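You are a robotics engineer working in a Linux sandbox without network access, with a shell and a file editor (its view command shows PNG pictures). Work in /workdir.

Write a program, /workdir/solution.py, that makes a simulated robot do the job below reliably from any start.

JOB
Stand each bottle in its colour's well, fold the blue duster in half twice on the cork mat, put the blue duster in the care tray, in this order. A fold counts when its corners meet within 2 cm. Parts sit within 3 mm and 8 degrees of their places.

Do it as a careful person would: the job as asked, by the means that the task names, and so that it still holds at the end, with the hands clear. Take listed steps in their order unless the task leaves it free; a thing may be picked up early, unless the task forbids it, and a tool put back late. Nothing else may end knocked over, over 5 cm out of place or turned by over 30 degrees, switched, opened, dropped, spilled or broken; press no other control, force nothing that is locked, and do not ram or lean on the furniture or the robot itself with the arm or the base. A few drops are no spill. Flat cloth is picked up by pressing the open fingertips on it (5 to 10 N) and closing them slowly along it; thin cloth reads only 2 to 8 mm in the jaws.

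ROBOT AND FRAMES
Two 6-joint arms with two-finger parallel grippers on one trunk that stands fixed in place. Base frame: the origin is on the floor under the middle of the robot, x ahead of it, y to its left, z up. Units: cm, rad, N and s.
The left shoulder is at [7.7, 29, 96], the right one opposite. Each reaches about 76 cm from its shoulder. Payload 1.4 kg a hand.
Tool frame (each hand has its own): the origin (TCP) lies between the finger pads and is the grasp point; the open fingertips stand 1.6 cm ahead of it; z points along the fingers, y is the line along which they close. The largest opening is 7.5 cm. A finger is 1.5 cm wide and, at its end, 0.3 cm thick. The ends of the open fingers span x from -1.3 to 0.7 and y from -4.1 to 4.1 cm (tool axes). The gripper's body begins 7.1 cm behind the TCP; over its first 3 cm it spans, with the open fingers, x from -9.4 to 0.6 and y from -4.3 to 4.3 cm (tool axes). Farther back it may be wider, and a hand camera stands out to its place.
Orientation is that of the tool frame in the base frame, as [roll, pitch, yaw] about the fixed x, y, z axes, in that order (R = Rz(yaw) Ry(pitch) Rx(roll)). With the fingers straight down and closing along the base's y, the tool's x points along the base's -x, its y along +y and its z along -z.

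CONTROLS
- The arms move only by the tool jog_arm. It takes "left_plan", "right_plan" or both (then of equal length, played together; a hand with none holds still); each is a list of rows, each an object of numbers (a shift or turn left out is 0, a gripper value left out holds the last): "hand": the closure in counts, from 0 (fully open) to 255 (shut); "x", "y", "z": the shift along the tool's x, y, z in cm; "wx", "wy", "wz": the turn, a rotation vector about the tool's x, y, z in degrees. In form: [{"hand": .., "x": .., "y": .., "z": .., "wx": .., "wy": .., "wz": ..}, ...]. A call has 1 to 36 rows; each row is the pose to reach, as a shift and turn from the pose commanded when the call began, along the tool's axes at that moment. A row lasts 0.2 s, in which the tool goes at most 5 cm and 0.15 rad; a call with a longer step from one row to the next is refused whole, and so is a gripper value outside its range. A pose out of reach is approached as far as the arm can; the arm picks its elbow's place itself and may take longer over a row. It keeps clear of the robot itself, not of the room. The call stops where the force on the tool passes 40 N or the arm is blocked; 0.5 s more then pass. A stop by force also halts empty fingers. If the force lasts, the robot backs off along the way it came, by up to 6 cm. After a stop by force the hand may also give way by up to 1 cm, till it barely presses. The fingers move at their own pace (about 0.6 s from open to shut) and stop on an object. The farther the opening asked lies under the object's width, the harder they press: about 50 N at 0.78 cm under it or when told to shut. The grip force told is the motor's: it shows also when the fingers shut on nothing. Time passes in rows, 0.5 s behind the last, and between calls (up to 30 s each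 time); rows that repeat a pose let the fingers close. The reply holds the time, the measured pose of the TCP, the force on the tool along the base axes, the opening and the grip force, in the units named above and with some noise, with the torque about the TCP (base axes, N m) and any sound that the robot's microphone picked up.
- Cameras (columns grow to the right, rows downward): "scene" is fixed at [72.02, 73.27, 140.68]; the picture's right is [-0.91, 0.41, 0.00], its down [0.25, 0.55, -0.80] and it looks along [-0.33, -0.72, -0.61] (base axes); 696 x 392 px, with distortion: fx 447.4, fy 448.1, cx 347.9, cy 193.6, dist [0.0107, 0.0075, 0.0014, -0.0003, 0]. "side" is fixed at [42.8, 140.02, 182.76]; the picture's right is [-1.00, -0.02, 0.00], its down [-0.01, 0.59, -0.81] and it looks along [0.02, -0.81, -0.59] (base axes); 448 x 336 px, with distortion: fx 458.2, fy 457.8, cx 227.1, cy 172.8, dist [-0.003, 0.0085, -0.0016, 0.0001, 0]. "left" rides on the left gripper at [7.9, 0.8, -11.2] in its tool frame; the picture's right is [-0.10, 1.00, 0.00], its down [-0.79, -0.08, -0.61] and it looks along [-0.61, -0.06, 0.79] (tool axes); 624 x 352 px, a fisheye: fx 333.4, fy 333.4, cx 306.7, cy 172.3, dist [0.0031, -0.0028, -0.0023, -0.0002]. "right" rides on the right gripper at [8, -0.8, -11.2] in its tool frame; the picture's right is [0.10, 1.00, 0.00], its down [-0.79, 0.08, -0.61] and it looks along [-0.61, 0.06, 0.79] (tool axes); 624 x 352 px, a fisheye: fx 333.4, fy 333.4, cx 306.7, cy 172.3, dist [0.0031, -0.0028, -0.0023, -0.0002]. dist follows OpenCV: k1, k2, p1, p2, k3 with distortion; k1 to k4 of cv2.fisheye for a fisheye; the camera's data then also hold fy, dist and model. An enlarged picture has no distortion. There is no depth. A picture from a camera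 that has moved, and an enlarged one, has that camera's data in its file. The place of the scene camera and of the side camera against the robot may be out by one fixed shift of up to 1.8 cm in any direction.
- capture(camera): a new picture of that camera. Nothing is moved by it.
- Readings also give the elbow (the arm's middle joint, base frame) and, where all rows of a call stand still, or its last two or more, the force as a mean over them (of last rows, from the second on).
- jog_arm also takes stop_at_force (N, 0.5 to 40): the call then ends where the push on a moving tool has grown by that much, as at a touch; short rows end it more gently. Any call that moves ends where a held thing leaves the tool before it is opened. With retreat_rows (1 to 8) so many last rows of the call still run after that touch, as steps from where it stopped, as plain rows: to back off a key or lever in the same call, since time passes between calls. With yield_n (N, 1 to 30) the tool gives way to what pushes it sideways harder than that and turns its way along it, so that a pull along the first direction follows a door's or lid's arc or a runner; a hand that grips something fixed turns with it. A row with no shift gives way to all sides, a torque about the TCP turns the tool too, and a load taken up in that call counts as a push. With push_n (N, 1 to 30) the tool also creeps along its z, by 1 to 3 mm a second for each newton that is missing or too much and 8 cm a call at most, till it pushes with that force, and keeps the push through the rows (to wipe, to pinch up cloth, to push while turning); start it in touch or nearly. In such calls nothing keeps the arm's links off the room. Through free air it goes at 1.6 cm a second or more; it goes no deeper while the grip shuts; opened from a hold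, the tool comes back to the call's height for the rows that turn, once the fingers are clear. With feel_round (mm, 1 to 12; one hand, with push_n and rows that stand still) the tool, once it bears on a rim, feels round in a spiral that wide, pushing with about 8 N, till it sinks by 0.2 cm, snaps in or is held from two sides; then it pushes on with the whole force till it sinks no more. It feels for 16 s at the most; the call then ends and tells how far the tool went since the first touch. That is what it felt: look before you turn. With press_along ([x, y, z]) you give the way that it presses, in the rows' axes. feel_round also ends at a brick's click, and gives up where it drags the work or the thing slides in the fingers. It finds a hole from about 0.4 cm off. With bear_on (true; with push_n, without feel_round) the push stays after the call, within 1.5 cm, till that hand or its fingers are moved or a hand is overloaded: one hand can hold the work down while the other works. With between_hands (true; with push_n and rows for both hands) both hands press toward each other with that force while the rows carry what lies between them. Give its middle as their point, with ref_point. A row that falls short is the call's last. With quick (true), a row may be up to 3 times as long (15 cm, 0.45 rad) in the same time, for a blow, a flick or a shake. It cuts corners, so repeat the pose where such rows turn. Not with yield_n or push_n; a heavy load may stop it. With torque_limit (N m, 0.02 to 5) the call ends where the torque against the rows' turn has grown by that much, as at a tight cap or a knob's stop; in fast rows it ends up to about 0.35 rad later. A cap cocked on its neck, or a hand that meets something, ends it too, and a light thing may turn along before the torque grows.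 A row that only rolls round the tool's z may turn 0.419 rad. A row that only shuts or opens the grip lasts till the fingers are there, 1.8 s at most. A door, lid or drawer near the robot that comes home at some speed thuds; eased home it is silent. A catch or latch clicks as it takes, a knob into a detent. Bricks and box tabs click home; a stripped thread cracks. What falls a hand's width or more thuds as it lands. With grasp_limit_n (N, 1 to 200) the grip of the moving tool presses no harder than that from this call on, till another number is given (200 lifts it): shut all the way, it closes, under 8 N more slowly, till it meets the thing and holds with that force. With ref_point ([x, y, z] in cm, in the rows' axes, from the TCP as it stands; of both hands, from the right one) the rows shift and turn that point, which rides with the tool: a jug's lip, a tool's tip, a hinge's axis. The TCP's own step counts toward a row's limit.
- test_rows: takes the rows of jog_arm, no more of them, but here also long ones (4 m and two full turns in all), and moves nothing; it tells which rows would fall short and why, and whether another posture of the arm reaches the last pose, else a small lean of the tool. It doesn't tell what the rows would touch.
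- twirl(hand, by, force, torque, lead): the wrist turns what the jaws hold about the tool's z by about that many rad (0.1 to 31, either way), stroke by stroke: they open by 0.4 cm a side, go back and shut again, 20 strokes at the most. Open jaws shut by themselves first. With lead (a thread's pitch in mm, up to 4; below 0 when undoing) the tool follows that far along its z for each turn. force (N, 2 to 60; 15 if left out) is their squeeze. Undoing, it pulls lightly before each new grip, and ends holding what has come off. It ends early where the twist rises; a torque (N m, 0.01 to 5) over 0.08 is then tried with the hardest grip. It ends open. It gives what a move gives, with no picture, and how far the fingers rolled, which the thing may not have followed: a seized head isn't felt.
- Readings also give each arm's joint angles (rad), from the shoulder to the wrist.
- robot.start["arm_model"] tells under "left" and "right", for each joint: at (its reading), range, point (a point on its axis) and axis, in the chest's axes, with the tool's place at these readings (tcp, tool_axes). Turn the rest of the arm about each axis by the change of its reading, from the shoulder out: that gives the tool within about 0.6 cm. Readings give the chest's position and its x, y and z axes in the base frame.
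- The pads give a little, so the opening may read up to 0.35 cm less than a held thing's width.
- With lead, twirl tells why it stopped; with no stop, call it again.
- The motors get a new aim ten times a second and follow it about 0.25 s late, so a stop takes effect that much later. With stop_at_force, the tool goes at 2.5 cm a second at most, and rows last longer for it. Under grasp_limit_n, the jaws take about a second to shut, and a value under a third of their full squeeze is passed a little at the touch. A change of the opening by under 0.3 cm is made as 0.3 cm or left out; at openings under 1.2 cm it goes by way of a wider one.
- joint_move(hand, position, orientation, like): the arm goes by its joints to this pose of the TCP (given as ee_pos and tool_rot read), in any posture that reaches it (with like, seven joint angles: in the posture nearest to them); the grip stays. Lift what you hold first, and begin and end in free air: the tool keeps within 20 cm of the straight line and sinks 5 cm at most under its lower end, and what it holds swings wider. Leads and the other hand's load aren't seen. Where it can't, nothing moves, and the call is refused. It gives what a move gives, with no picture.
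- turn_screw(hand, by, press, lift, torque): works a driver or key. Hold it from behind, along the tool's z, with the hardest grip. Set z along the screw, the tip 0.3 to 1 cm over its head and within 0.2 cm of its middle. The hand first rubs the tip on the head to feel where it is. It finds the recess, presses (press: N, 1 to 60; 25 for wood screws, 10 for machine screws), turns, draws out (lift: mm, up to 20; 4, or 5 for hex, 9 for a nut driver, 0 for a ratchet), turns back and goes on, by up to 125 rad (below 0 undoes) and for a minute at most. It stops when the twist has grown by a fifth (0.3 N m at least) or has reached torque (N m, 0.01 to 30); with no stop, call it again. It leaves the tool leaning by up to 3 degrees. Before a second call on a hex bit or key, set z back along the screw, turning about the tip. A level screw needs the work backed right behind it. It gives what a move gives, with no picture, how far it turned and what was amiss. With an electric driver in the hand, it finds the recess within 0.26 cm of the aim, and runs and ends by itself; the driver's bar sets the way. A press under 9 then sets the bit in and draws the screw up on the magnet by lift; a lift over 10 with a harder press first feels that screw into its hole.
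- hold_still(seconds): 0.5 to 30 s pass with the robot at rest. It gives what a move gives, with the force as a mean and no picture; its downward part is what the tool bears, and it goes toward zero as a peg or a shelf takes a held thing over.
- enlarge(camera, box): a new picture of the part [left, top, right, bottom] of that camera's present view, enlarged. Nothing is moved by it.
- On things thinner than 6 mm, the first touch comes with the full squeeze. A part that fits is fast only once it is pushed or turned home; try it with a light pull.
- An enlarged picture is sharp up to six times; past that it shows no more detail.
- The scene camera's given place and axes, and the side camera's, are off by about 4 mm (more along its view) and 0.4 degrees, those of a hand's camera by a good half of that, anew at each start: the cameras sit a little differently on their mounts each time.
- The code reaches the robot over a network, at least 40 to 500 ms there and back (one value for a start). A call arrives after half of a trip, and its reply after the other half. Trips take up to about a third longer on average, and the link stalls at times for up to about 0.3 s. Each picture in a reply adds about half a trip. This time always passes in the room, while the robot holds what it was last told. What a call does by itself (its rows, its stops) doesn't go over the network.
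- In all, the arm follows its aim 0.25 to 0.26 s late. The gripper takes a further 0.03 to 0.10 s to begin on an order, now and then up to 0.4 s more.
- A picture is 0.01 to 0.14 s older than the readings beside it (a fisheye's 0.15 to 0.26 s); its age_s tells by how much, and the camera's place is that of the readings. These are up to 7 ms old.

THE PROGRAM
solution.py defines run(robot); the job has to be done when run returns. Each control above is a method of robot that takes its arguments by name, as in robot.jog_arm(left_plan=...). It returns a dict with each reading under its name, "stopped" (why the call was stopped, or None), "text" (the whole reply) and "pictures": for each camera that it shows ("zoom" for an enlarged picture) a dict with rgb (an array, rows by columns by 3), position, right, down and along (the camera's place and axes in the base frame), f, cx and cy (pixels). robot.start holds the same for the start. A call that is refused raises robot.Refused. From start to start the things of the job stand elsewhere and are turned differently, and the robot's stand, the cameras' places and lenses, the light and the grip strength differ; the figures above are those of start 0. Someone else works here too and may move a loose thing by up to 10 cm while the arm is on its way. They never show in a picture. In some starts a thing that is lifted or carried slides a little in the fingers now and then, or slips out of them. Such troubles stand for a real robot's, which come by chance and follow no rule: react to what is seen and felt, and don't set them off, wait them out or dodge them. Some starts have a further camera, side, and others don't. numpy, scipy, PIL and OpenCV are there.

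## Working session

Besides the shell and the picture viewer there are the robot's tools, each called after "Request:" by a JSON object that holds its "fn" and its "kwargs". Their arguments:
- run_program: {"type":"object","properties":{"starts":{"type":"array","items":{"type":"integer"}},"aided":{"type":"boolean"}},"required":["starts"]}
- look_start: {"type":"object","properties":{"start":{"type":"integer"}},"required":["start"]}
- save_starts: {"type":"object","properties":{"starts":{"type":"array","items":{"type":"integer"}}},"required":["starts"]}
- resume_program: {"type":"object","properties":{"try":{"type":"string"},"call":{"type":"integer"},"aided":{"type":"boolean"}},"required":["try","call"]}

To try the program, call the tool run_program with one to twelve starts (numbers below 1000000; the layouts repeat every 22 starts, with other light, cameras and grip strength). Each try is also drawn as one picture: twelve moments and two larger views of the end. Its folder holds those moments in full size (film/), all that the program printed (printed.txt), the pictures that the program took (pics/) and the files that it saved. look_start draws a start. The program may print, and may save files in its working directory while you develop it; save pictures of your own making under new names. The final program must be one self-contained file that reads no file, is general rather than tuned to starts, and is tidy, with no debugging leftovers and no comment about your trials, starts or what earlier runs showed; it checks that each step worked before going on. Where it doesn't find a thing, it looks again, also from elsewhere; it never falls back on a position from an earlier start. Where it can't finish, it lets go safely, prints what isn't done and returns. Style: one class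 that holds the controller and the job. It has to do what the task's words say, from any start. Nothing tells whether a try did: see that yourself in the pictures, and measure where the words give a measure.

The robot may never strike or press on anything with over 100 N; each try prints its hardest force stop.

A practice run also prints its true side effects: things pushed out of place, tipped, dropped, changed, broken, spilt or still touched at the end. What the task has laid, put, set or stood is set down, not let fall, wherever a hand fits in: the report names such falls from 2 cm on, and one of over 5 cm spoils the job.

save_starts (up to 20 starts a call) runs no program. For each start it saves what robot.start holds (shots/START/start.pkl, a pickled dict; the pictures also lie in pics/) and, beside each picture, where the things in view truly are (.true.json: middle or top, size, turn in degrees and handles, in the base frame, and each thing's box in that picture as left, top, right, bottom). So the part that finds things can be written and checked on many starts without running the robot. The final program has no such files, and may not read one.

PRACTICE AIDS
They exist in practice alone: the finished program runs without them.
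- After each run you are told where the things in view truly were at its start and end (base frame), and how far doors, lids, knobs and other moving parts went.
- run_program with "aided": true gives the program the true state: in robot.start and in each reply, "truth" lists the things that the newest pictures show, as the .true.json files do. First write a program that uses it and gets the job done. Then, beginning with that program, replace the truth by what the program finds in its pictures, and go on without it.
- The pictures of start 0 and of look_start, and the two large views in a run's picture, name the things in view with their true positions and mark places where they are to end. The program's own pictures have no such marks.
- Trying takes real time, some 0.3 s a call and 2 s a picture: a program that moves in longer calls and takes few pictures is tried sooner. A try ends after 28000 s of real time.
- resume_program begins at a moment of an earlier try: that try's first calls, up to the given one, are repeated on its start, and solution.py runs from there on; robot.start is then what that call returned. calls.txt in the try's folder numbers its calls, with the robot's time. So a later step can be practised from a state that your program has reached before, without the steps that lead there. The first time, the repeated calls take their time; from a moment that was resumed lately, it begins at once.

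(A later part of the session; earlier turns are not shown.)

```bash
cd /workdir; cat src/00_head.py src/30_ctl.py
```

```text
"""Stand three bottles in their wells, fold the duster twice on the cork mat, put it in the tray.

Lengths are in cm and angles in rad unless a name says otherwise. All places are in a world
frame that is tied to the cork mat: its edges locate the fixed cameras and calibrate both arms.
"""
import itertools
import time
from types import SimpleNamespace

import cv2
import numpy as np
from scipy import ndimage
from scipy.optimize import least_squares
from scipy.spatial.transform import Rotation

HANDS = ("left", "right")
UP = np.array([0.0, 0.0, 1.0])
AHEAD = np.array([1.0, 0.0])
DOWN = np.diag([-1.0, 1.0, -1.0])
SQUARE = np.array([[-0.5, -0.5], [0.5, -0.5], [0.5, 0.5], [-0.5, 0.5]])

# The gripper.
FULL_OPENING = 7.5
FINGERTIP = np.array([0.2, 0.0, 1.6])
STEADYING_TIME = 0.35  # s: a hand camera's picture is older than the readings
# Balls (x, y, z, radius in tool axes) that hold the hand behind its fingers, camera included.
HAND_BALLS = np.array([
    [-2, -2.2, -8.6, 2.7], [-2, 2.2, -8.6, 2.7], [-7, -2.2, -8.6, 2.7], [-7, 2.2, -8.6, 2.7],
    [-4.4, 0, -12.5, 3.8], [-4.4, 0, -17, 4.2], [-9, 0, -17, 3.8],
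    [1.5, 0, -12, 1.1], [3.5, 0, -12, 1.1], [5.5, 0, -12, 1.1], [8.2, 0, -11.7, 2.0]])
# The same for one finger, with y counted from its pad.
FINGER_BALLS = np.array([[0, 0.2, 0.9, 0.7], [-0.8, 0.4, -1, 1.1], [-1.8, 0.7, -3.2, 1.6],
                         [-2.5, 1.0, -5.6, 2.1], [-6, 1.0, -5.8, 2.0]])

# Balls at the corners by which the arms meet each other: in the axes of the tool, of the wrist's
# last and first link, and of the forearm.
TOOL_CORNERS = np.array([[-0.8, 3.6, 0.5, 0.5], [0, 5.3, -2.5, 0.5], [-1.4, 6.4, -8.8, 0.1],
                         [-5.1, 7.0, -6.2, 0.4], [-9.6, 5.8, -6.3, 0.5], [-9.2, 1.9, -9.9, 0.3],
                         [0, 1.4, -9.4, 0.4]])
ARM_CORNERS = (
    np.r_[TOOL_CORNERS, TOOL_CORNERS * [1, -1, 1, 1],
          [[-4.4, 0, -11.4, 1.7], [-4.7, 0, -15.9, 3], [1.4, 0, -12.3, 0.6], [5, 0, -12.8, 0.4],
           [9, 0, -12.2, 0.9]]],
    np.array([[-1.2, 0, -1.4, 2.9]]),
    np.array([[-7.1, 0, 0.5, 3.1], [-6.8, 0, -2.3, 3], [1.2, 0, -1.4, 2.5]]),
    np.array([[0.2, 0, 0.6, 4.8], [-0.4, 0, -3.5, 3.8], [-0.4, 0, -8.7, 2.5], [-0.9, 0, -13.8, 2.7],
              [0, 0, -19.7, 4], [0, 2.2, -24, 5], [0, -2.2, -24, 5]]))

# How far out from a shoulder and how far up a hand camera meets the shelf and the arm's column.
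SHELF_CORNER, COLUMN_CORNER = (12.0, -7.0), (8.0, 9.0)

HANDS_APART = 2.5
SPARE_MARGINS = np.array([0.1] * 6 + [0.15, 0.2, 0.2])
WRIST_GIVE = 0.001  # rad for each N cm on the wrist's pitch joint

# Sizes of the things of the job.
MAT_SIDE, MAT_THICKNESS = 42.0, 0.3
COLOURS = ("red", "yellow", "green")
BOTTLE_RADIUS, BOTTLE_HEIGHT, LABEL_SPAN = 1.78, 10.8, (2.5, 7.5)
CAP_RADIUS, CAP_SPAN, CAP_MIDDLE = 1.04, (8.95, 10.75), 9.85
RING_RADII = 2.07, 2.8
TRAY_SIZE, TRAY_HEIGHT, TRAY_FLOOR = np.array([29.6, 23.6]), 3.0, 0.6
BED_SIDE, WELLS_FROM_TRAY_MIDDLE, WELLS_FROM_TRAY_BED = 22.0, 11.6, 14.6

# How a bottle is handled: height of the grip on it, opening of the fingers, their force in N,
# the hand's distance for a last look, and the lift that clears the tray's rim.
BOTTLE_GRASP_HEIGHT, BOTTLE_OPENING, BOTTLE_GRIP, STAND_OFF, CARRY_HEIGHT = 5.8, 6.0, 40, 8.5, 4.0
FLATTEST_HOLD, CAP_OPENING, PIVOT_GRIP = 0.8, 3.2, 5

# The duster's side, the cells of its map, and the push in N for a pinch.
DUSTER_SIDE, HALF_SIDE, MAP_STEP = 29.7, 14.4, 0.2
CORNERS_APART, PINCH_FORCE = 26.0, 7

# Ways of the fingertips that draw the hanging duster out: distances ahead and heights.
DRAW_BY_EDGE = (-6, 27), (2, 21.5), (14, 10), (21, 4.5), (25, 3)
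DRAW_BY_DIAGONAL = (-5, 21), (3, 16), (12, 7), (18, 3)
DRAW_BY_CORNER = (-3, 35), (6, 30), (18, 19), (25, 10)

# Spread of an arm's errors: joint offsets, sag of three joints, base shift, base turn,
# shift and turn of the hand camera on its mount.
ARM_SPREAD = np.r_[[0.035] * 6, [0.01] * 3, [2.0] * 3, [0.015] * 3, [0.2] * 3, [0.005] * 3]
CAMERA_SPREAD = np.r_[[1.0] * 3, [0.007] * 3]


class Unfinished(Exception):
    """A step of the job could not be done."""


class CareKitJob:
    """The controller of both arms and the job that they do."""

    def __init__(self, robot):
        self.robot = robot
        self.state = robot.start
        chest = np.array(self.state["chest position"])
        self.arms = {h: arm_geometry(self.state["arm_model"][h], chest) for h in HANDS}
        self.errors = {h: np.zeros(len(ARM_SPREAD)) for h in HANDS}
        self.edges_seen = {h: [] for h in HANDS}
        self.fixed = [name for name in robot.start["pictures"] if name not in HANDS]
        self.errors.update({name: np.zeros(6) for name in self.fixed})
        self.gains = {name: np.ones(3, np.float32) for name in self.errors}
        self.views = {name: self.make_view(name, picture)
                      for name, picture in robot.start["pictures"].items()}
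        self.mat = self.mat_yaw = self.bench = self.duster_place = None
        self.bottles, self.wells, self.seated, self.tray = {}, {}, set(), None
        self.dropped, self.lying, self.grip = set(), {}, None

    # ------------------------------------------------------------ cameras and calibration

    def make_view(self, name, picture):
        axes = np.array([picture[key] for key in ("right", "down", "along")], float).T
        view = SimpleNamespace(
            name=name, rgb=picture["rgb"] * self.gains[name],
            given=(np.array(picture["position"], float), Rotation.from_matrix(axes).as_matrix()),
            focal=np.array([picture["f"], picture.get("fy", picture["f"])]),
            centre=np.array([picture["cx"], picture["cy"]]),
            dist=np.array(picture.get("dist", np.zeros(5)), float),
            fisheye=picture.get("model") == "fisheye",
            tool=self.reading(name) if name in HANDS else None)
        return self.locate(view)

    def camera_pose(self, view, error):
        position, axes = view.given
        if view.tool is None:
            return position + error[:3], turn(error[3:]) @ axes
        real = true_pose(self.arms[view.name], error, *view.tool)
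        mount = view.tool[1].T
        return (real[0] + real[1] @ (mount @ (position - view.tool[0]) + error[15:18]),
                real[1] @ turn(error[18:]) @ mount @ axes)

    def locate(self, view):
        view.position, view.axes = self.camera_pose(view, self.errors[view.name])
        return view

    def mat_corners(self):
        return at_height(rectangle(self.mat, self.mat_yaw, MAT_SIDE), self.mat[2])

    def find_mat(self):
        """Search the fixed cameras' pictures for a cork square, then fit it and them exactly."""
        step, chest = 0.6, np.array(self.state["chest position"])
        grid = plane_grid(chest + [50, 0, 0], 66, step)
        cells = plane_grid(np.zeros(2), 0.62 * MAT_SIDE, step)
        best = -np.inf
        for z in chest[2] - np.arange(10, 36, 1.5):
            warm = sum(np.nan_to_num(np.clip(sample(
                warmth(self.views[name].rgb), project(self.views[name], at_height(grid, z))),
                0.02, 0.2) - 0.11) for name in self.fixed).astype(np.float32)
            for yaw in np.radians(np.arange(-12, 13, 3)):
                depth = MAT_SIDE / 2 - abs(cells @ turn(UP * yaw)[:2, :2]).max(-1)
                template = np.sign(depth) * (abs(depth) < 2.5)
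                score = cv2.filter2D(warm, -1, template.astype(np.float32))
                if score.max() > best:
                    best = score.max()
                    self.mat = at_height(grid.reshape(-1, 2)[score.argmax()], z)
                    self.mat_yaw = yaw
        for reach in (14, 6, 3):
            self.fit_mat(reach)
        self.bench, self.duster_place = self.mat[2] - MAT_THICKNESS, self.mat[:2]

    def balance(self, view):
        """Set a camera's colour gains so that the bench round the mat comes out mid grey."""
        corners = rectangle(self.mat, self.mat_yaw, MAT_SIDE + 4)
        band = np.linspace(corners, np.roll(corners, 1, 0), 40)
        values = np.nan_to_num(sample(view.rgb, project(view, at_height(band, self.bench))))
        values = values[(abs(warmth(values)) < 0.13) & (values.sum(-1) > 150)]
        if len(values) > 10:
            gain = (125 / np.median(values, 0)).astype(np.float32)
            self.gains[view.name] *= gain
            view.rgb *= gain

    def look(self, name):
        """A new picture; one from a hand also refines that arm's calibration."""
        if name in HANDS:
            time.sleep(STEADYING_TIME)
        view = self.make_view(name, self.robot.capture(camera=name)["pictures"][name])
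        if name in HANDS:
            self.calibrate(view)
        self.views[name] = view
        return view

    def look_closer(self, name, points):
        """An enlarged picture that holds these points, as far as the camera sees them."""
        size = self.views[name].rgb.shape[1::-1]
        pixels = project(self.views[name], points).reshape(-1, 2)
        low, high = np.clip([pixels.min(0), pixels.max(0)], 0, size)
        if (high - low).min() < 12:
            return self.look(name)
        reply = self.robot.enlarge(camera=name, box=[int(edge) for edge in (*low, *high)])
        return self.make_view(name, reply["pictures"]["zoom"])

    def fit_mat(self, reach):
        middle, yaw = self.mat, self.mat_yaw
        seen = {name: mat_edge_rays(self.views[name], self.mat_corners(), reach)
                for name in self.fixed}
        seen = {name: edges for name, edges in seen.items() if edges}
        if not seen:
            raise Unfinished("the cork mat was not found")

        def misfit(x):
            parts = [x[4:] / np.tile(CAMERA_SPREAD, len(seen))]
            for error, (name, (rays, ends)) in zip(x[4:].reshape(-1, 6), seen.items()):
                moved = (ends - middle) @ turn(UP * x[3]).T + middle + x[:3]
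                miss = edge_misfit(*self.camera_pose(self.views[name], error), rays, moved)
                parts.append(np.arcsinh(miss / 0.5))
            return np.concatenate(parts)

        start = np.concatenate([np.zeros(4)] + [self.errors[name] for name in seen])
        x = least_squares(misfit, start, x_scale="jac").x
        self.mat, self.mat_yaw = middle + x[:3], yaw + x[3]
        for error, name in zip(x[4:].reshape(-1, 6), seen):
            self.errors[name] = error
            self.locate(self.views[name])

    def calibrate(self, view):
        """Refine an arm's errors by the mat's edges in one more picture of its camera."""
        hand, seen = view.name, self.edges_seen[view.name]

        def misfit(x, pictures):
            error = x * ARM_SPREAD
            return np.concatenate([x] + [
                np.arcsinh(edge_misfit(*self.camera_pose(v, error), *edges)) * 3 / len(edges[0]) ** 0.5
                for v, edges in pictures])

        seen[:] = seen[:4] + seen[4:][-6:]
        for reach in (36, 12, 4) if not seen else (16, 5) if len(seen) < 4 else (6,):
            edges = mat_edge_rays(view, self.mat_corners(), reach)
            if edges is None:
                return
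            fit = least_squares(misfit, self.errors[hand] / ARM_SPREAD,
                                args=(seen + [(view, edges)],), max_nfev=12)
            self.errors[hand] = fit.x * ARM_SPREAD
            self.locate(view)
        seen.append((view, edges))

    # ------------------------------------------------------------ moving

    def reading(self, hand):
        return (np.array(self.state[hand + "_ee_pos"], float),
                Rotation.from_euler("xyz", self.state[hand + "_tool_rot"]).as_matrix())

    def pose(self, hand):
        return true_pose(self.arms[hand], self.errors[hand], *self.reading(hand))

    def opening(self, hand):
        return self.state[hand + "_gripper_width"]

    def jog(self, plans, **options):
        self.state = self.robot.jog_arm(**{h + "_plan": rows for h, rows in plans.items()}, **options)
        return self.state["stopped"] or ("out of reach" if "out of reach" in self.state["text"] else None)

    def move(self, paths, speed=4.0, opening=None, **options):
        """Lead hands in step along straight lines through world poses, `speed` cm a row.

        Returns why the robot stopped early, or None."""
        begin = {hand: self.reading(hand) for hand in paths}
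        track = {hand: [begin[hand]] for hand in paths}
        for goals in zip(*paths.values()):
            legs = {}
            for hand, goal in zip(paths, goals):
                position, axes = read_pose(self.arms[hand], self.errors[hand], *goal)
                start = track[hand][-1]
                legs[hand] = start, position - start[0], turn_vector(start[1].T @ axes)
            count = int(max(max(norm(shift) / speed, norm(spin) / 0.14)
                            for _, shift, spin in legs.values())) + 1
            for hand, (start, shift, spin) in legs.items():
                track[hand] += [(start[0] + shift * part, start[1] @ turn(spin * part))
                                for part in np.arange(1, count + 1) / count]
        for first in range(0, len(track[hand]) - 1, 36):
            plans = {}
            for hand, poses in track.items():
                origin, axes = poses[first]
                plans[hand] = [make_row(axes.T @ (p - origin), turn_vector(axes.T @ r), opening)
                               for p, r in poses[first + 1:first + 37]]
            if stopped := self.jog(plans, **options):
                return stopped
        return None

    def shift(self, hand, by, **options):
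        position, axes = self.pose(hand)
        return self.move({hand: [(position + by, axes)]}, **options)

    def settle(self, goals, within=0.12):
        """Work off what the soft joints leave of the way to these poses."""
        for _ in range(4):
            off = {hand: [goal] for hand, goal in goals.items()
                   if norm(self.pose(hand)[0] - goal[0]) > within}
            if not off or self.move(off):
                return

    def set_fingers(self, hands, opening, **options):
        return self.jog({hand: [make_row(opening=opening)] for hand in hands}, **options)

    def margins(self, hand, pose):
        """How far a world pose stays from the arm's limits and its camera from the robot's body."""
        arm, error = self.arms[hand], self.errors[hand]
        real = true_pose(arm, error, *pose)
        position, axes = 2 * pose[0] - real[0], pose[1] @ real[1].T @ pose[1]
        camera = position + axes @ HAND_BALLS[-1, :3] - arm.base
        shelf = max(camera[0] - SHELF_CORNER[0], camera[2] - SHELF_CORNER[1])
        column = max(norm(camera[:2]) - COLUMN_CORNER[0], camera[2] - COLUMN_CORNER[1])
        return np.append(inverse(arm, position, axes)[1], [shelf / 8, column / 8])

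    def margin(self, hand, pose):
        return self.margins(hand, pose).min()

    def outward(self, hand, point):
        return bearing(point[:2] - self.arms[hand].base[:2])

    def reachable(self, hand, position, tilt=0.3, roll=0.0, heading=None):
        """The pose at this place whose lean is nearest to `tilt` and well within reach."""
        heading = self.outward(hand, position) if heading is None else heading
        poses = [(np.asarray(position, float), tool_axes(heading, lean, roll))
                 for lean in sorted(np.arange(0, 1.7, 0.06), key=lambda lean: abs(lean - tilt))]
        return max(poses, key=lambda pose: min(self.margin(hand, pose), 0.14))

    def body(self, hand, pose, opening):
        """Centres and radii of balls that hold the fingers, the hand and the forearm."""
        finger = FINGER_BALLS + [0, opening / 2, 0, 0]
        balls = np.r_[finger, finger * [1, -1, 1, 1], HAND_BALLS]
        arm = self.arms[hand]
        points = forward(arm, inverse(arm, *pose)[0])[2]
        return (np.r_[pose[0] + balls[:, :3] @ pose[1].T, np.linspace(points[3], points[2], 5)],
                np.r_[balls[:, 3], [4.5] * 5])

    def ground(self, place):
        """The point under a place on the tray's floor, the mat or the bench."""
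        if abs((place[:2] - self.mat[:2]) @ turn(UP * self.mat_yaw)[:2, :2]).max() < MAT_SIDE / 2:
            return at_height(place, self.mat[2])
        local = abs((place[:2] - self.tray.middle) @ turn(UP * self.tray.yaw)[:2, :2])
        return at_height(place, self.bench + TRAY_FLOOR * (local < TRAY_SIZE / 2).all())

    def clearance(self, centres, radii, ignore=None):
        """Least gap between balls and the bench, the tray and the bottles."""
        gaps = [centres[:, 2] - self.bench]
        if self.tray is not None:
            local = abs((centres[:, :2] - self.tray.middle) @ turn(UP * self.tray.yaw)[:2, :2])
            gaps.append(norm(np.maximum(np.c_[local - TRAY_SIZE / 2, gaps[0] - TRAY_HEIGHT], 0)))
        for colour, foot in self.bottles.items():
            if colour != ignore:
                aside, above = norm(centres[:, :2] - foot[:2]), centres[:, 2] - foot[2]
                for radius, top in ((BOTTLE_RADIUS, CAP_SPAN[0]), (CAP_RADIUS, CAP_SPAN[1])):
                    gaps.append(norm(np.maximum(np.c_[aside - radius, above - top], 0)))
        return (np.min(gaps, 0) - radii).min()

    def gaps(self, poses):
        """Gaps between the arms at these poses; a hand without one stays where it is."""
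        return gaps_between(*(arm_corners(self.arms[hand], *(poses.get(hand) or self.pose(hand)))
                              for hand in HANDS))

    def stances_for(self, places, wishes, start=None, level=()):
        """Stances near to those wished that put hands' fingertips at each of these sets of points,
        within reach and clear of each other and the room, and what they lack of that.

        A hand without a point stays where it is. A `level` one has both fingertips equally high."""
        hands = list(places[0])
        still = {hand: self.pose(hand) for hand in HANDS if hand not in hands}

        def misfit(x):
            stances, soft, hard = dict(zip(hands, x.reshape(-1, 3))), [], []
            for hand, stance in stances.items():
                soft += [*(stance - wishes[hand]) * [1, 1, 1 + (hand in level)],
                         20 * (hand in level) * stance_axes(stance)[2, 1]]
            for tips in places:
                poses = {hand: self.tip_pose(tips[hand], stances[hand]) for hand in hands}
                for hand, (position, axes) in poses.items():
                    hard += [*(25 * (SPARE_MARGINS - self.margins(hand, (position, axes)))),
                             1.2 - self.clearance(position + HAND_BALLS[:, :3] @ axes.T, HAND_BALLS[:, 3])]
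                hard += list(HANDS_APART - self.gaps(poses | still))
            return np.r_[soft, np.maximum(hard, 0)]

        guesses = [[start[hand]] if start else
                   [wishes[hand] + np.r_[lean * direction(self.outward(hand, tip)), 0] for lean in (0, 0.7)]
                   for hand, tip in places[0].items()]
        fit = min((least_squares(misfit, np.concatenate(guess), x_scale=0.3, ftol=1e-3, xtol=1e-3, max_nfev=30)
                   for guess in itertools.product(*guesses)), key=lambda fit: fit.cost)
        return dict(zip(hands, fit.x.reshape(-1, 3))), fit.fun[4 * len(hands):].max()

    @staticmethod
    def tip_pose(tip, stance):
        axes = stance_axes(stance)
        return tip - axes @ FINGERTIP, axes

    def tip(self, hand):
        position, axes = self.pose(hand)
        return position + axes @ FINGERTIP

    def stance(self, hand):
        position, axes = self.pose(hand)
        stance, outward = stance_of(axes), self.outward(hand, position)
        return np.r_[stance[:2], outward + wrap(stance[2] - outward)]

    def lead(self, ways, wishes=None, speed=3.5, **options):
        """Lead fingertips in step along straight lines through points, while the hands turn
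        evenly into the stances wished."""
        if not ways:
            return None
        first = {hand: self.stance(hand) for hand in ways}
        wishes = wishes or {hand: upright(stance[2]) for hand, stance in first.items()}
        points = np.array([[self.tip(hand), *way] for hand, way in ways.items()])
        turns = max(norm(wishes[hand] - first[hand]) for hand in ways)
        lengths = norm(np.diff(points, axis=1)).max(0) + 0.01
        counts = (lengths * max(1 / 7, turns / lengths.sum() / 0.5)).astype(int) + 1
        steps = np.concatenate([np.linspace(points[:, k], points[:, k + 1], count + 1)[1:]
                                for k, count in enumerate(counts)])
        stances, paths = first, {hand: [] for hand in ways}
        for k, step in enumerate(steps):
            left = 1 - (k + 1) / len(steps)
            tips = dict(zip(ways, step))
            stances = self.stances_for([tips], {h: wishes[h] + left * (first[h] - wishes[h]) for h in ways},
                                       stances)[0]
            for hand in ways:
                paths[hand].append(self.tip_pose(tips[hand], stances[hand]))
        return self.move(paths, speed=speed, **options)

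    def joint_path(self, hand, goal, paces):
        """Poses along a turn of all joints, arched upward as far as the way needs. With `paces`
        under 1 the arm swings and the wrist rolls early, over 1 late."""
        def room(pose):
            return min(self.clearance(*self.body(hand, pose, 5)), 3 + 8 * self.margins(hand, pose)[-2:].min())

        arm, start = self.arms[hand], self.pose(hand)
        first, last = inverse(arm, *start)[0], inverse(arm, *goal)[0]
        parts = np.linspace(0, 1, 13)[1:-1]
        enough, paths = min(3.0, room(start), room(goal)) - 0.3, []
        for lift in (0, 0.12, 0.25, 0.4, 0.55):
            joints = first + parts[:, None] ** np.r_[paces[0], [1] * 4, paces[1]] * (last - first)
            joints[:, 1] -= lift * np.sin(np.pi * parts) ** 0.5
            path = [forward(arm, angles)[:2] for angles in joints]
            paths.append((min(map(room, path)), path))
            if paths[-1][0] > enough:
                break
        return max(paths, key=lambda option: option[0])[1] + [goal]

    def travel(self, goals, opening=None):
        """Move hands through free air to these poses, past each other."""
        options = []
        for paces in itertools.product((1, 3, 0.4), (1, 0.3, 3)):
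            paths = {hand: self.joint_path(hand, goal, paces) for hand, goal in goals.items()}
            gaps = [self.gaps(dict(zip(paths, poses))).min() for poses in zip(*paths.values())]
            options.append((min(gaps), paces, paths))
            if min(gaps) > min(HANDS_APART, gaps[0], gaps[-1]) - 0.3:
                break
        _, paces, paths = max(options, key=lambda option: option[0])
        length = max(norm(self.pose(h)[0] - goal[0]) + 30 * norm(turn_vector(self.pose(h)[1].T @ goal[1]))
                     for h, goal in goals.items())
        every = 2 if length > 60 or paces != (1, 1) else 3 if length > 20 else 6
        return self.move({hand: path[every - 1::every] for hand, path in paths.items()},
                         speed=4.8, opening=opening)

    def lookout(self, hand, heading, out=22.0, height=23.0):
        """A pose near the shoulder from which the hand's camera overlooks the bench."""
        place = self.arms[hand].base[:2] + out * direction(heading)
        return self.reachable(hand, at_height(place, self.bench + height), 0.0)

    def get_bearings(self):
        """Find the mat and calibrate the cameras and the arms by it."""
        self.find_mat()
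        for hand in HANDS:
            self.calibrate(self.views[hand])
        for view in self.views.values():
            self.balance(view)
        toward = {hand: self.outward(hand, self.mat) for hand in HANDS}
        for left, right in (((toward["left"] - 0.2, 33, 17), (toward["right"] - 0.25, 36, 21)),
                            ((toward["left"] + 0.3, 22, 23), (toward["right"] - 0.5, 22, 23))):
            self.travel({"left": self.lookout("left", *left), "right": self.lookout("right", *right)})
            for hand in HANDS:
                self.look(hand)

    def note(self, *values):
        pass
```

```bash
cd /workdir; cat src/20_outline.py src/50_duster.py
```

```text
# ---------------------------------------------------------------- the duster's outline

def make_map(grid, mask, unseen, views):
    """The duster seen from above: its area, outline and the corners of that outline."""
    depth = MAP_STEP * ndimage.gaussian_filter(
        ndimage.distance_transform_edt(mask) - ndimage.distance_transform_edt(~mask), 1)

    def depth_at(points):
        cells = np.moveaxis((points - grid[0, 0])[..., ::-1] / MAP_STEP, -1, 0)
        return ndimage.map_coordinates(depth, cells.reshape(2, -1), order=1,
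                                       mode="nearest").reshape(cells.shape[1:])

    contour = max(cv2.findContours(mask.astype(np.uint8), cv2.RETR_EXTERNAL,
                                   cv2.CHAIN_APPROX_NONE)[0], key=len)
    outline = grid[0, 0] + MAP_STEP * contour[::-1, 0]
    ahead, behind = (np.roll(outline, steps, 0) - outline for steps in (-11, 11))
    angles = np.arctan2((across(ahead) * behind).sum(1), (ahead * behind).sum(1)) % (2 * np.pi)
    angles = ndimage.gaussian_filter1d(angles, 1.5, mode="wrap")
    sharpest = angles == ndimage.minimum_filter1d(angles, 21, mode="wrap")
    hidden = unseen & (abs(depth + 0.7) < 0.25)
    cut_off = ndimage.uniform_filter(1.0 * hidden, 15)[contour[::-1, 0, 1], contour[::-1, 0, 0]] > 0.06
    return SimpleNamespace(
        grid=grid, mask=mask, views=views, depth_at=depth_at, outline=outline, angles=angles,
        tips=np.flatnonzero(sharpest & (angles < 2.6) & ~cut_off), middle=grid[mask].mean(0),
        area=mask.sum() * MAP_STEP ** 2, hidden=hidden.sum() * MAP_STEP ** 2 / 0.5)


def scoop(rim, inward, bite=3.25, width=4.2, facing=None, step=0.0, lead=0.0, push=PINCH_FORCE):
    """A pinch at the rim: one finger holds the cloth down, the other comes from the bare mat."""
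    return SimpleNamespace(anchor=rim + bite * inward, inward=inward, width=width, facing=facing, slide=1.0, step=step, lead=lead, push=push)


def spot_at_tip(duster, tip):
    """A pinch along the middle of a tip of the outline."""
    point = duster.outline[tip]
    near = duster.grid[duster.mask & (norm(duster.grid - point) < 5)]
    return scoop(point, unit(near.mean(0) - point), 3.0)


def tips_by(duster, cost):
    """The tips of the outline, in the order of a cost of their places and of their bluntness."""
    costs = cost(duster.outline[duster.tips]) + 4 * np.maximum(duster.angles[duster.tips] - 1.8, 0)
    return [tip for tip_cost, tip in sorted(zip(costs, duster.tips)) if tip_cost < costs.min() + 6]


def fit_corner(votes, grid, guess, inward, radius=4.5, reach=2.0):
    """Fit a square corner to a map of votes, near a guess of its place and its bisector.

    Returns its place, its bisector and the share of the cells round it that disagree."""
    cells = plane_grid(np.zeros(2), radius, MAP_STEP)
    disc = (norm(cells) <= radius).astype(np.float32)
    seen = cv2.filter2D(abs(votes), -1, disc, borderType=cv2.BORDER_CONSTANT)
    near = (norm(grid - guess) < reach) & (ndimage.uniform_filter(abs(votes), 13) > 0.8)
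    best = SimpleNamespace(place=guess, inward=inward, wrong=1.0)
    for angle in bearing(inward) + np.radians(np.arange(-21, 22, 3)) if near.any() else ():
        depth = np.minimum(cells @ direction(angle + np.pi / 4), cells @ direction(angle - np.pi / 4))
        wedge = disc * np.clip(depth / 0.15, -1, 1).astype(np.float32)
        wrong = (1 - cv2.filter2D(votes, -1, wedge, borderType=cv2.BORDER_CONSTANT)[near] / seen[near]) / 2
        if wrong.min() < best.wrong:
            best = SimpleNamespace(place=grid[near][wrong.argmin()], inward=direction(angle),
                                   wrong=wrong.min())
    return best


def corner_of(duster, guess, inward, radius=4.5):
    """The square corner of the duster's outline that is near a guess, as fit_corner gives it."""
    grid = plane_grid(guess, 7, MAP_STEP)
    return fit_corner(np.sign(duster.depth_at(grid)).astype(np.float32), grid, guess, inward, radius)


def clean_edge(duster):
    """The left and right corner of a whole, flat edge that faces the robot, or None."""
    corners = [corner_of(duster, duster.outline[tip], spot_at_tip(duster, tip).inward)
               for tip in duster.tips]
    for left, right in itertools.permutations(corners, 2):
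        edge, wrong = left.place - right.place, max(left.wrong, right.wrong)
        ahead = -across(unit(edge))
        askew = max(abs(wrap(bearing(corner.inward) - bearing(ahead) + side * np.pi / 4))
                    for corner, side in ((left, 1), (right, -1)))
        if (ahead[0] > 0.7 and askew < 0.26 and wrong < 0.035
                and np.ptp(duster.outline @ ahead) > 0.65 * DUSTER_SIDE
                and DUSTER_SIDE - 3.4 + 60 * wrong < norm(edge) < DUSTER_SIDE + 1):
            return {"left": left, "right": right}
    return None


def box_of(duster):
    """The rectangle round the duster: its near right corner, its sides' ways and their lengths."""
    angle = wrap(np.radians(cv2.minAreaRect(duster.outline.astype(np.float32))[2]), np.pi / 2)
    ways = np.array([direction(angle), across(direction(angle))])
    low, high = np.percentile(duster.outline @ ways.T, [8, 92], axis=0)
    return SimpleNamespace(corner=low @ ways, ahead=ways[0], left=ways[1], size=high - low,
                           filled=duster.area / np.prod(high - low))
    # ------------------------------------------------------------ seeing the duster

    def duster_votes(self, view, grid):
        """For cells on the mat's plane: 1 where a view shows the duster, -1 where it shows none."""
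        rgb = np.nan_to_num(sample(view.rgb, project(view, at_height(grid, self.mat[2] + 0.1))))
        warm, light = warmth(rgb), rgb.sum(-1)
        inside = MAT_SIDE / 2 - abs((grid - self.mat[:2]) @ turn(UP * self.mat_yaw)[:2, :2]).max(-1)
        bare = np.where(inside > 0.3, warm > 0.06, (warm > -0.07) & (light > 220) & (light < 560))
        return (warm < -0.08).astype(np.float32) - bare

    def look_at_duster(self, hands=("left",)):
        """Map the duster from the fixed cameras and these hands' cameras."""
        grid = plane_grid(self.duster_place, 34, MAP_STEP)
        around = at_height(rectangle(self.duster_place, 0, 50), self.mat[2])
        views = [self.look_closer(name, around) for name in self.fixed]
        views += [self.look(hand) for hand in hands]
        votes = np.array([self.duster_votes(view, grid) for view in views])
        mask = ndimage.binary_opening((votes.max(0) > 0) & (votes.min(0) >= 0), iterations=2)
        parts, count = ndimage.label(mask)
        if count == 0:
            return None
        mask = ndimage.binary_fill_holes(parts == 1 + np.bincount(parts[mask])[1:].argmax())
        return make_map(grid, mask, ~votes.any(0), views)

    def overlook(self, hand, point):
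        """A pose from which a hand's camera sees the place past its own fingers."""
        base = self.arms[hand].base[:2]
        place = base + unit(point - base) * np.clip(norm(point - base) - 19, 20, 42)
        place[1] = min(place[1], -8) if hand == "right" else max(place[1], 12)
        return self.reachable(hand, at_height(place, self.mat[2] + 29), 0.2)

    def survey_duster(self, keeper=None):
        """Stand back and map the duster; look from elsewhere too where a part is hidden.

        The `keeper` is a hand that goes on holding it."""
        free = [hand for hand in HANDS if hand != keeper]
        for attempt, hands in enumerate((free[:1], free[:1], free)):
            place = self.work_place() + [6, DUSTER_SIDE / 2] if keeper else self.duster_place
            self.travel({hand: self.overlook(hand, place) if hand in hands
                         else self.lookout(hand, 0.1) for hand in free}, FULL_OPENING)
            duster = self.look_at_duster(hands)
            if duster is not None:
                self.duster_place = duster.middle
                if keeper or duster.hidden < 3 or attempt == 2:
                    return duster
        raise Unfinished("the duster was not found")

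    def shift_seen(self, hand, duster, point):
        """How far a hand's camera sees the duster's outline near a point off the map's, or None
        if it isn't there any more."""
        reach, half = 6, 25
        votes = self.duster_votes(self.look(hand), plane_grid(point, half * MAP_STEP, MAP_STEP))
        mapped = duster.depth_at(plane_grid(point, (half + reach) * MAP_STEP, MAP_STEP)) > 0
        match = cv2.matchTemplate(2 * mapped.astype(np.float32) - 1, votes, cv2.TM_CCORR)
        match /= abs(votes).sum() + 1
        shifts = -plane_grid(np.zeros(2), reach * MAP_STEP, MAP_STEP)
        best = (match - 0.01 * norm(shifts) ** 2).argmax()
        self.note("seen", hand, shifts.reshape(-1, 2)[best], match.flat[best], match[reach, reach])
        there = mapped[reach:-reach, reach:-reach]
        if match.flat[best] > 0.9:
            return shifts.reshape(-1, 2)[best]
        return np.zeros(2) if (votes[there] < 0).mean() < 0.2 else None

    def sight_corner(self, hand, guess, inward, reach):
        """A corner of the duster as this hand's camera sees it."""
        grid = plane_grid(guess, reach + 4, MAP_STEP)
        corner = fit_corner(self.duster_votes(self.look(hand), grid), grid, guess, inward, 3.0, reach)
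        self.note("SIGHT", hand, corner.place - self.mat[:2], corner.place - guess, np.degrees(wrap(bearing(corner.inward) - bearing(inward))), "%.3f" % corner.wrong)
        return corner

    # ------------------------------------------------------------ pinching the duster

    def on_mat(self, place, height=0.0):
        return at_height(place, self.mat[2] + height)

    def pinch_stances(self, spots, holding=()):
        """The stances in which hands pinch at their spots, or None if there are none. A hand
        that is `holding` the duster keeps its fingertips in place and leans to make room."""
        places = [{hand: self.tip(hand) for hand in holding} for _ in range(2)]
        wishes = {hand: self.stance(hand) for hand in holding}
        for hand, spot in spots.items():
            outward = self.outward(hand, spot.anchor)
            facing = outward + wrap(bearing(spot.inward) + np.pi / 2 - outward, np.pi)
            places[0][hand] = self.on_mat(spot.anchor - spot.inward * spot.slide * spot.width / 2, 1.5)
            places[1][hand] = self.on_mat(spot.anchor + 0.5 * direction(outward), -0.5)
            wishes[hand] = upright(facing if spot.facing is None else spot.facing)
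        stances, lack = self.stances_for(places, wishes, level=spots)
        self.note("stances", {h: np.degrees(v).round() for h, v in stances.items()}, lack, *[np.degrees(wishes[h][2]) for h in spots])
        fit = all(norm(stances[hand][:2]) < 1.05 and abs(stances[hand][2] - wishes[hand][2]) < 0.85
                  for hand in spots)
        return stances if fit and lack < 0.9 else None

    def hover(self, places, height, stances):
        """Poses that hold hands' fingertips over places on the mat."""
        return {hand: self.tip_pose(self.on_mat(place, height), stances[hand])
                for hand, place in places.items()}

    def press(self, hand, spot):
        """Bear on the duster and shut the fingers; in a scoop, the outer one does the sliding
        and is kept lower by the thickness of the layers.

        The wrist is turned against the give that the push causes in it."""
        (position, axes), tip, arm = self.pose(hand), self.tip(hand), self.arms[hand]
        wrist = forward(arm, inverse(arm, position, axes)[0])[2][3]
        hinge = at_height(across(direction(self.outward(hand, wrist))), 0)
        spin = -WRIST_GIVE * spot.push * (np.cross(tip - wrist, UP) @ hinge) * hinge
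        swing, down = np.cross(spin, position - wrist), (self.mat[2] - 0.8 - tip[2]) * UP
        closing = at_height(unit(axes[:2, 1]) * np.sign(axes[:2, 1] @ spot.inward), 0)

        def row(sunk, braced, opening, led=0.0):
            tilt = turn(np.cross(closing, UP) * np.arcsin(spot.step / max(opening, 2.2)) * min(2 * sunk, 1))
            still = tip + closing * (spot.slide * spot.width / 2 + led * spot.lead) + spot.step * UP
            moved = still - tilt @ (tip - position + closing * spot.slide * opening / 2) - position
            return make_row((moved + down * sunk + swing * braced) @ axes,
                            turn_vector(turn(spin * braced) @ tilt) @ axes, opening)

        rows = [row(sunk, braced, spot.width)
                for sunk, braced in ((0.25, 0), (0.5, 0), (0.75, 0.1), (1, 0.5), (1, 1), (1, 1))]
        rows += [row(1, 1, spot.width, led) for led in (0.5, 1)]
        rows += [row(1, 1, opening, 1) for opening in np.linspace(spot.width, 0, int(spot.width / 0.55) + 1)[1:]]
        self.jog({hand: rows}, push_n=spot.push, press_along=(-UP @ axes).tolist(), grasp_limit_n=200)
        self.set_fingers([hand], 0)
        return swing + closing * spot.lead, spin

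    def ease_up(self, braces, height):
        """Take back the push and the wrists' turn of a pinch, and lift by about this height."""
        plans = {}
        for hand, (swing, spin) in braces.items():
            axes = self.pose(hand)[1]
            plans[hand] = [make_row(part * ((height + 2) * UP - swing) @ axes, -part * spin @ axes)
                           for part in (0.33, 0.67, 1)]
        self.jog(plans)

    def pinch(self, spots, stances, duster, lift=2.5):
        """Pinch the duster at a spot for each hand and lift it a little. Tells whether all hold it."""
        for hand in stances.keys() - spots.keys():
            if norm(stances[hand] - self.stance(hand)) > 0.05:
                self.move({hand: [self.tip_pose(self.tip(hand), stances[hand])]})
        places = {}
        for hand, spot in spots.items():
            closing = unit(stance_axes(stances[hand])[:2, 1])
            places[hand] = spot.anchor - closing * np.sign(closing @ spot.inward) * spot.slide * spot.width / 2
        above = self.stances_for([{hand: self.on_mat(places[hand], 7) for hand in spots}], stances, stances)[0]
        self.travel(self.hover(places, 7, above), max(spot.width for spot in spots.values()))
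        for hand in spots:
            shift = self.shift_seen(hand, duster, places[hand])
            if shift is None or norm(self.tip(hand)[:2] - places[hand]) > 4:
                return False
            places[hand] += shift
        for height in (2.0, 0.9):
            self.move({hand: [pose] for hand, pose in self.hover(places, height, stances).items()}, speed=2.5)
        if any(norm(self.tip(hand) - self.on_mat(places[hand])) > 3.5 for hand in spots):
            return False
        braces = {}
        for hand, spot in spots.items():
            self.note("tip off", hand, self.tip(hand) - self.on_mat(places[hand]), self.stance(hand))
            braces[hand] = self.press(hand, spot)
            self.note("pressed", hand, self.tip(hand) - self.on_mat(spot.anchor))
        self.ease_up(braces, lift)
        self.note("lifted", *[self.opening(hand) for hand in spots], *[self.tip(h) - self.on_mat(p.anchor) for h, p in spots.items()])
        return self.holds_duster(*spots)

    def try_pinch(self, spots, duster, lift=2.5, holding=()):
        stances = self.pinch_stances(spots, holding)
        self.planned(duster, spots)
        return stances is not None and self.pinch(spots, stances, duster, lift)

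    def holds_duster(self, *hands):
        return all(0.06 < self.opening(hand) < 2.5 for hand in hands)

    def sweep(self, lanes, way, path, wishes, speed=2.5):
        """Lead fingertips side by side along a way, through distances from their lanes' starts
        and heights over the mat."""
        return self.lead({hand: [self.on_mat(start + distance * way, height) for distance, height in path]
                          for hand, start in lanes.items()}, wishes, speed)

    def release(self, wipes, opening=2.5):
        """Open hands, stroke the tips that they held flat by these shifts, and lift them clear."""
        stances = {hand: self.stance(hand) for hand in wipes}
        self.set_fingers(wipes, opening)
        self.lead({hand: [self.tip(hand) + at_height(wipe, 0), self.tip(hand) + at_height(1.2 * wipe, 6)]
                   for hand, wipe in wipes.items()}, stances, speed=2.5)

    def let_go(self, hands):
        """Set down what these hands may hold of the duster, open them and lift them clear."""
        holders = [hand for hand in hands if self.holds_duster(hand)]
        self.sweep({hand: self.tip(hand)[:2] for hand in holders}, AHEAD, [(0, 1.5)], None)
        if low := [hand for hand in hands if self.tip(hand)[2] < self.mat[2] + 5]:
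            self.release({hand: 2 * AHEAD * (hand in holders) for hand in low}, 4.5)
```

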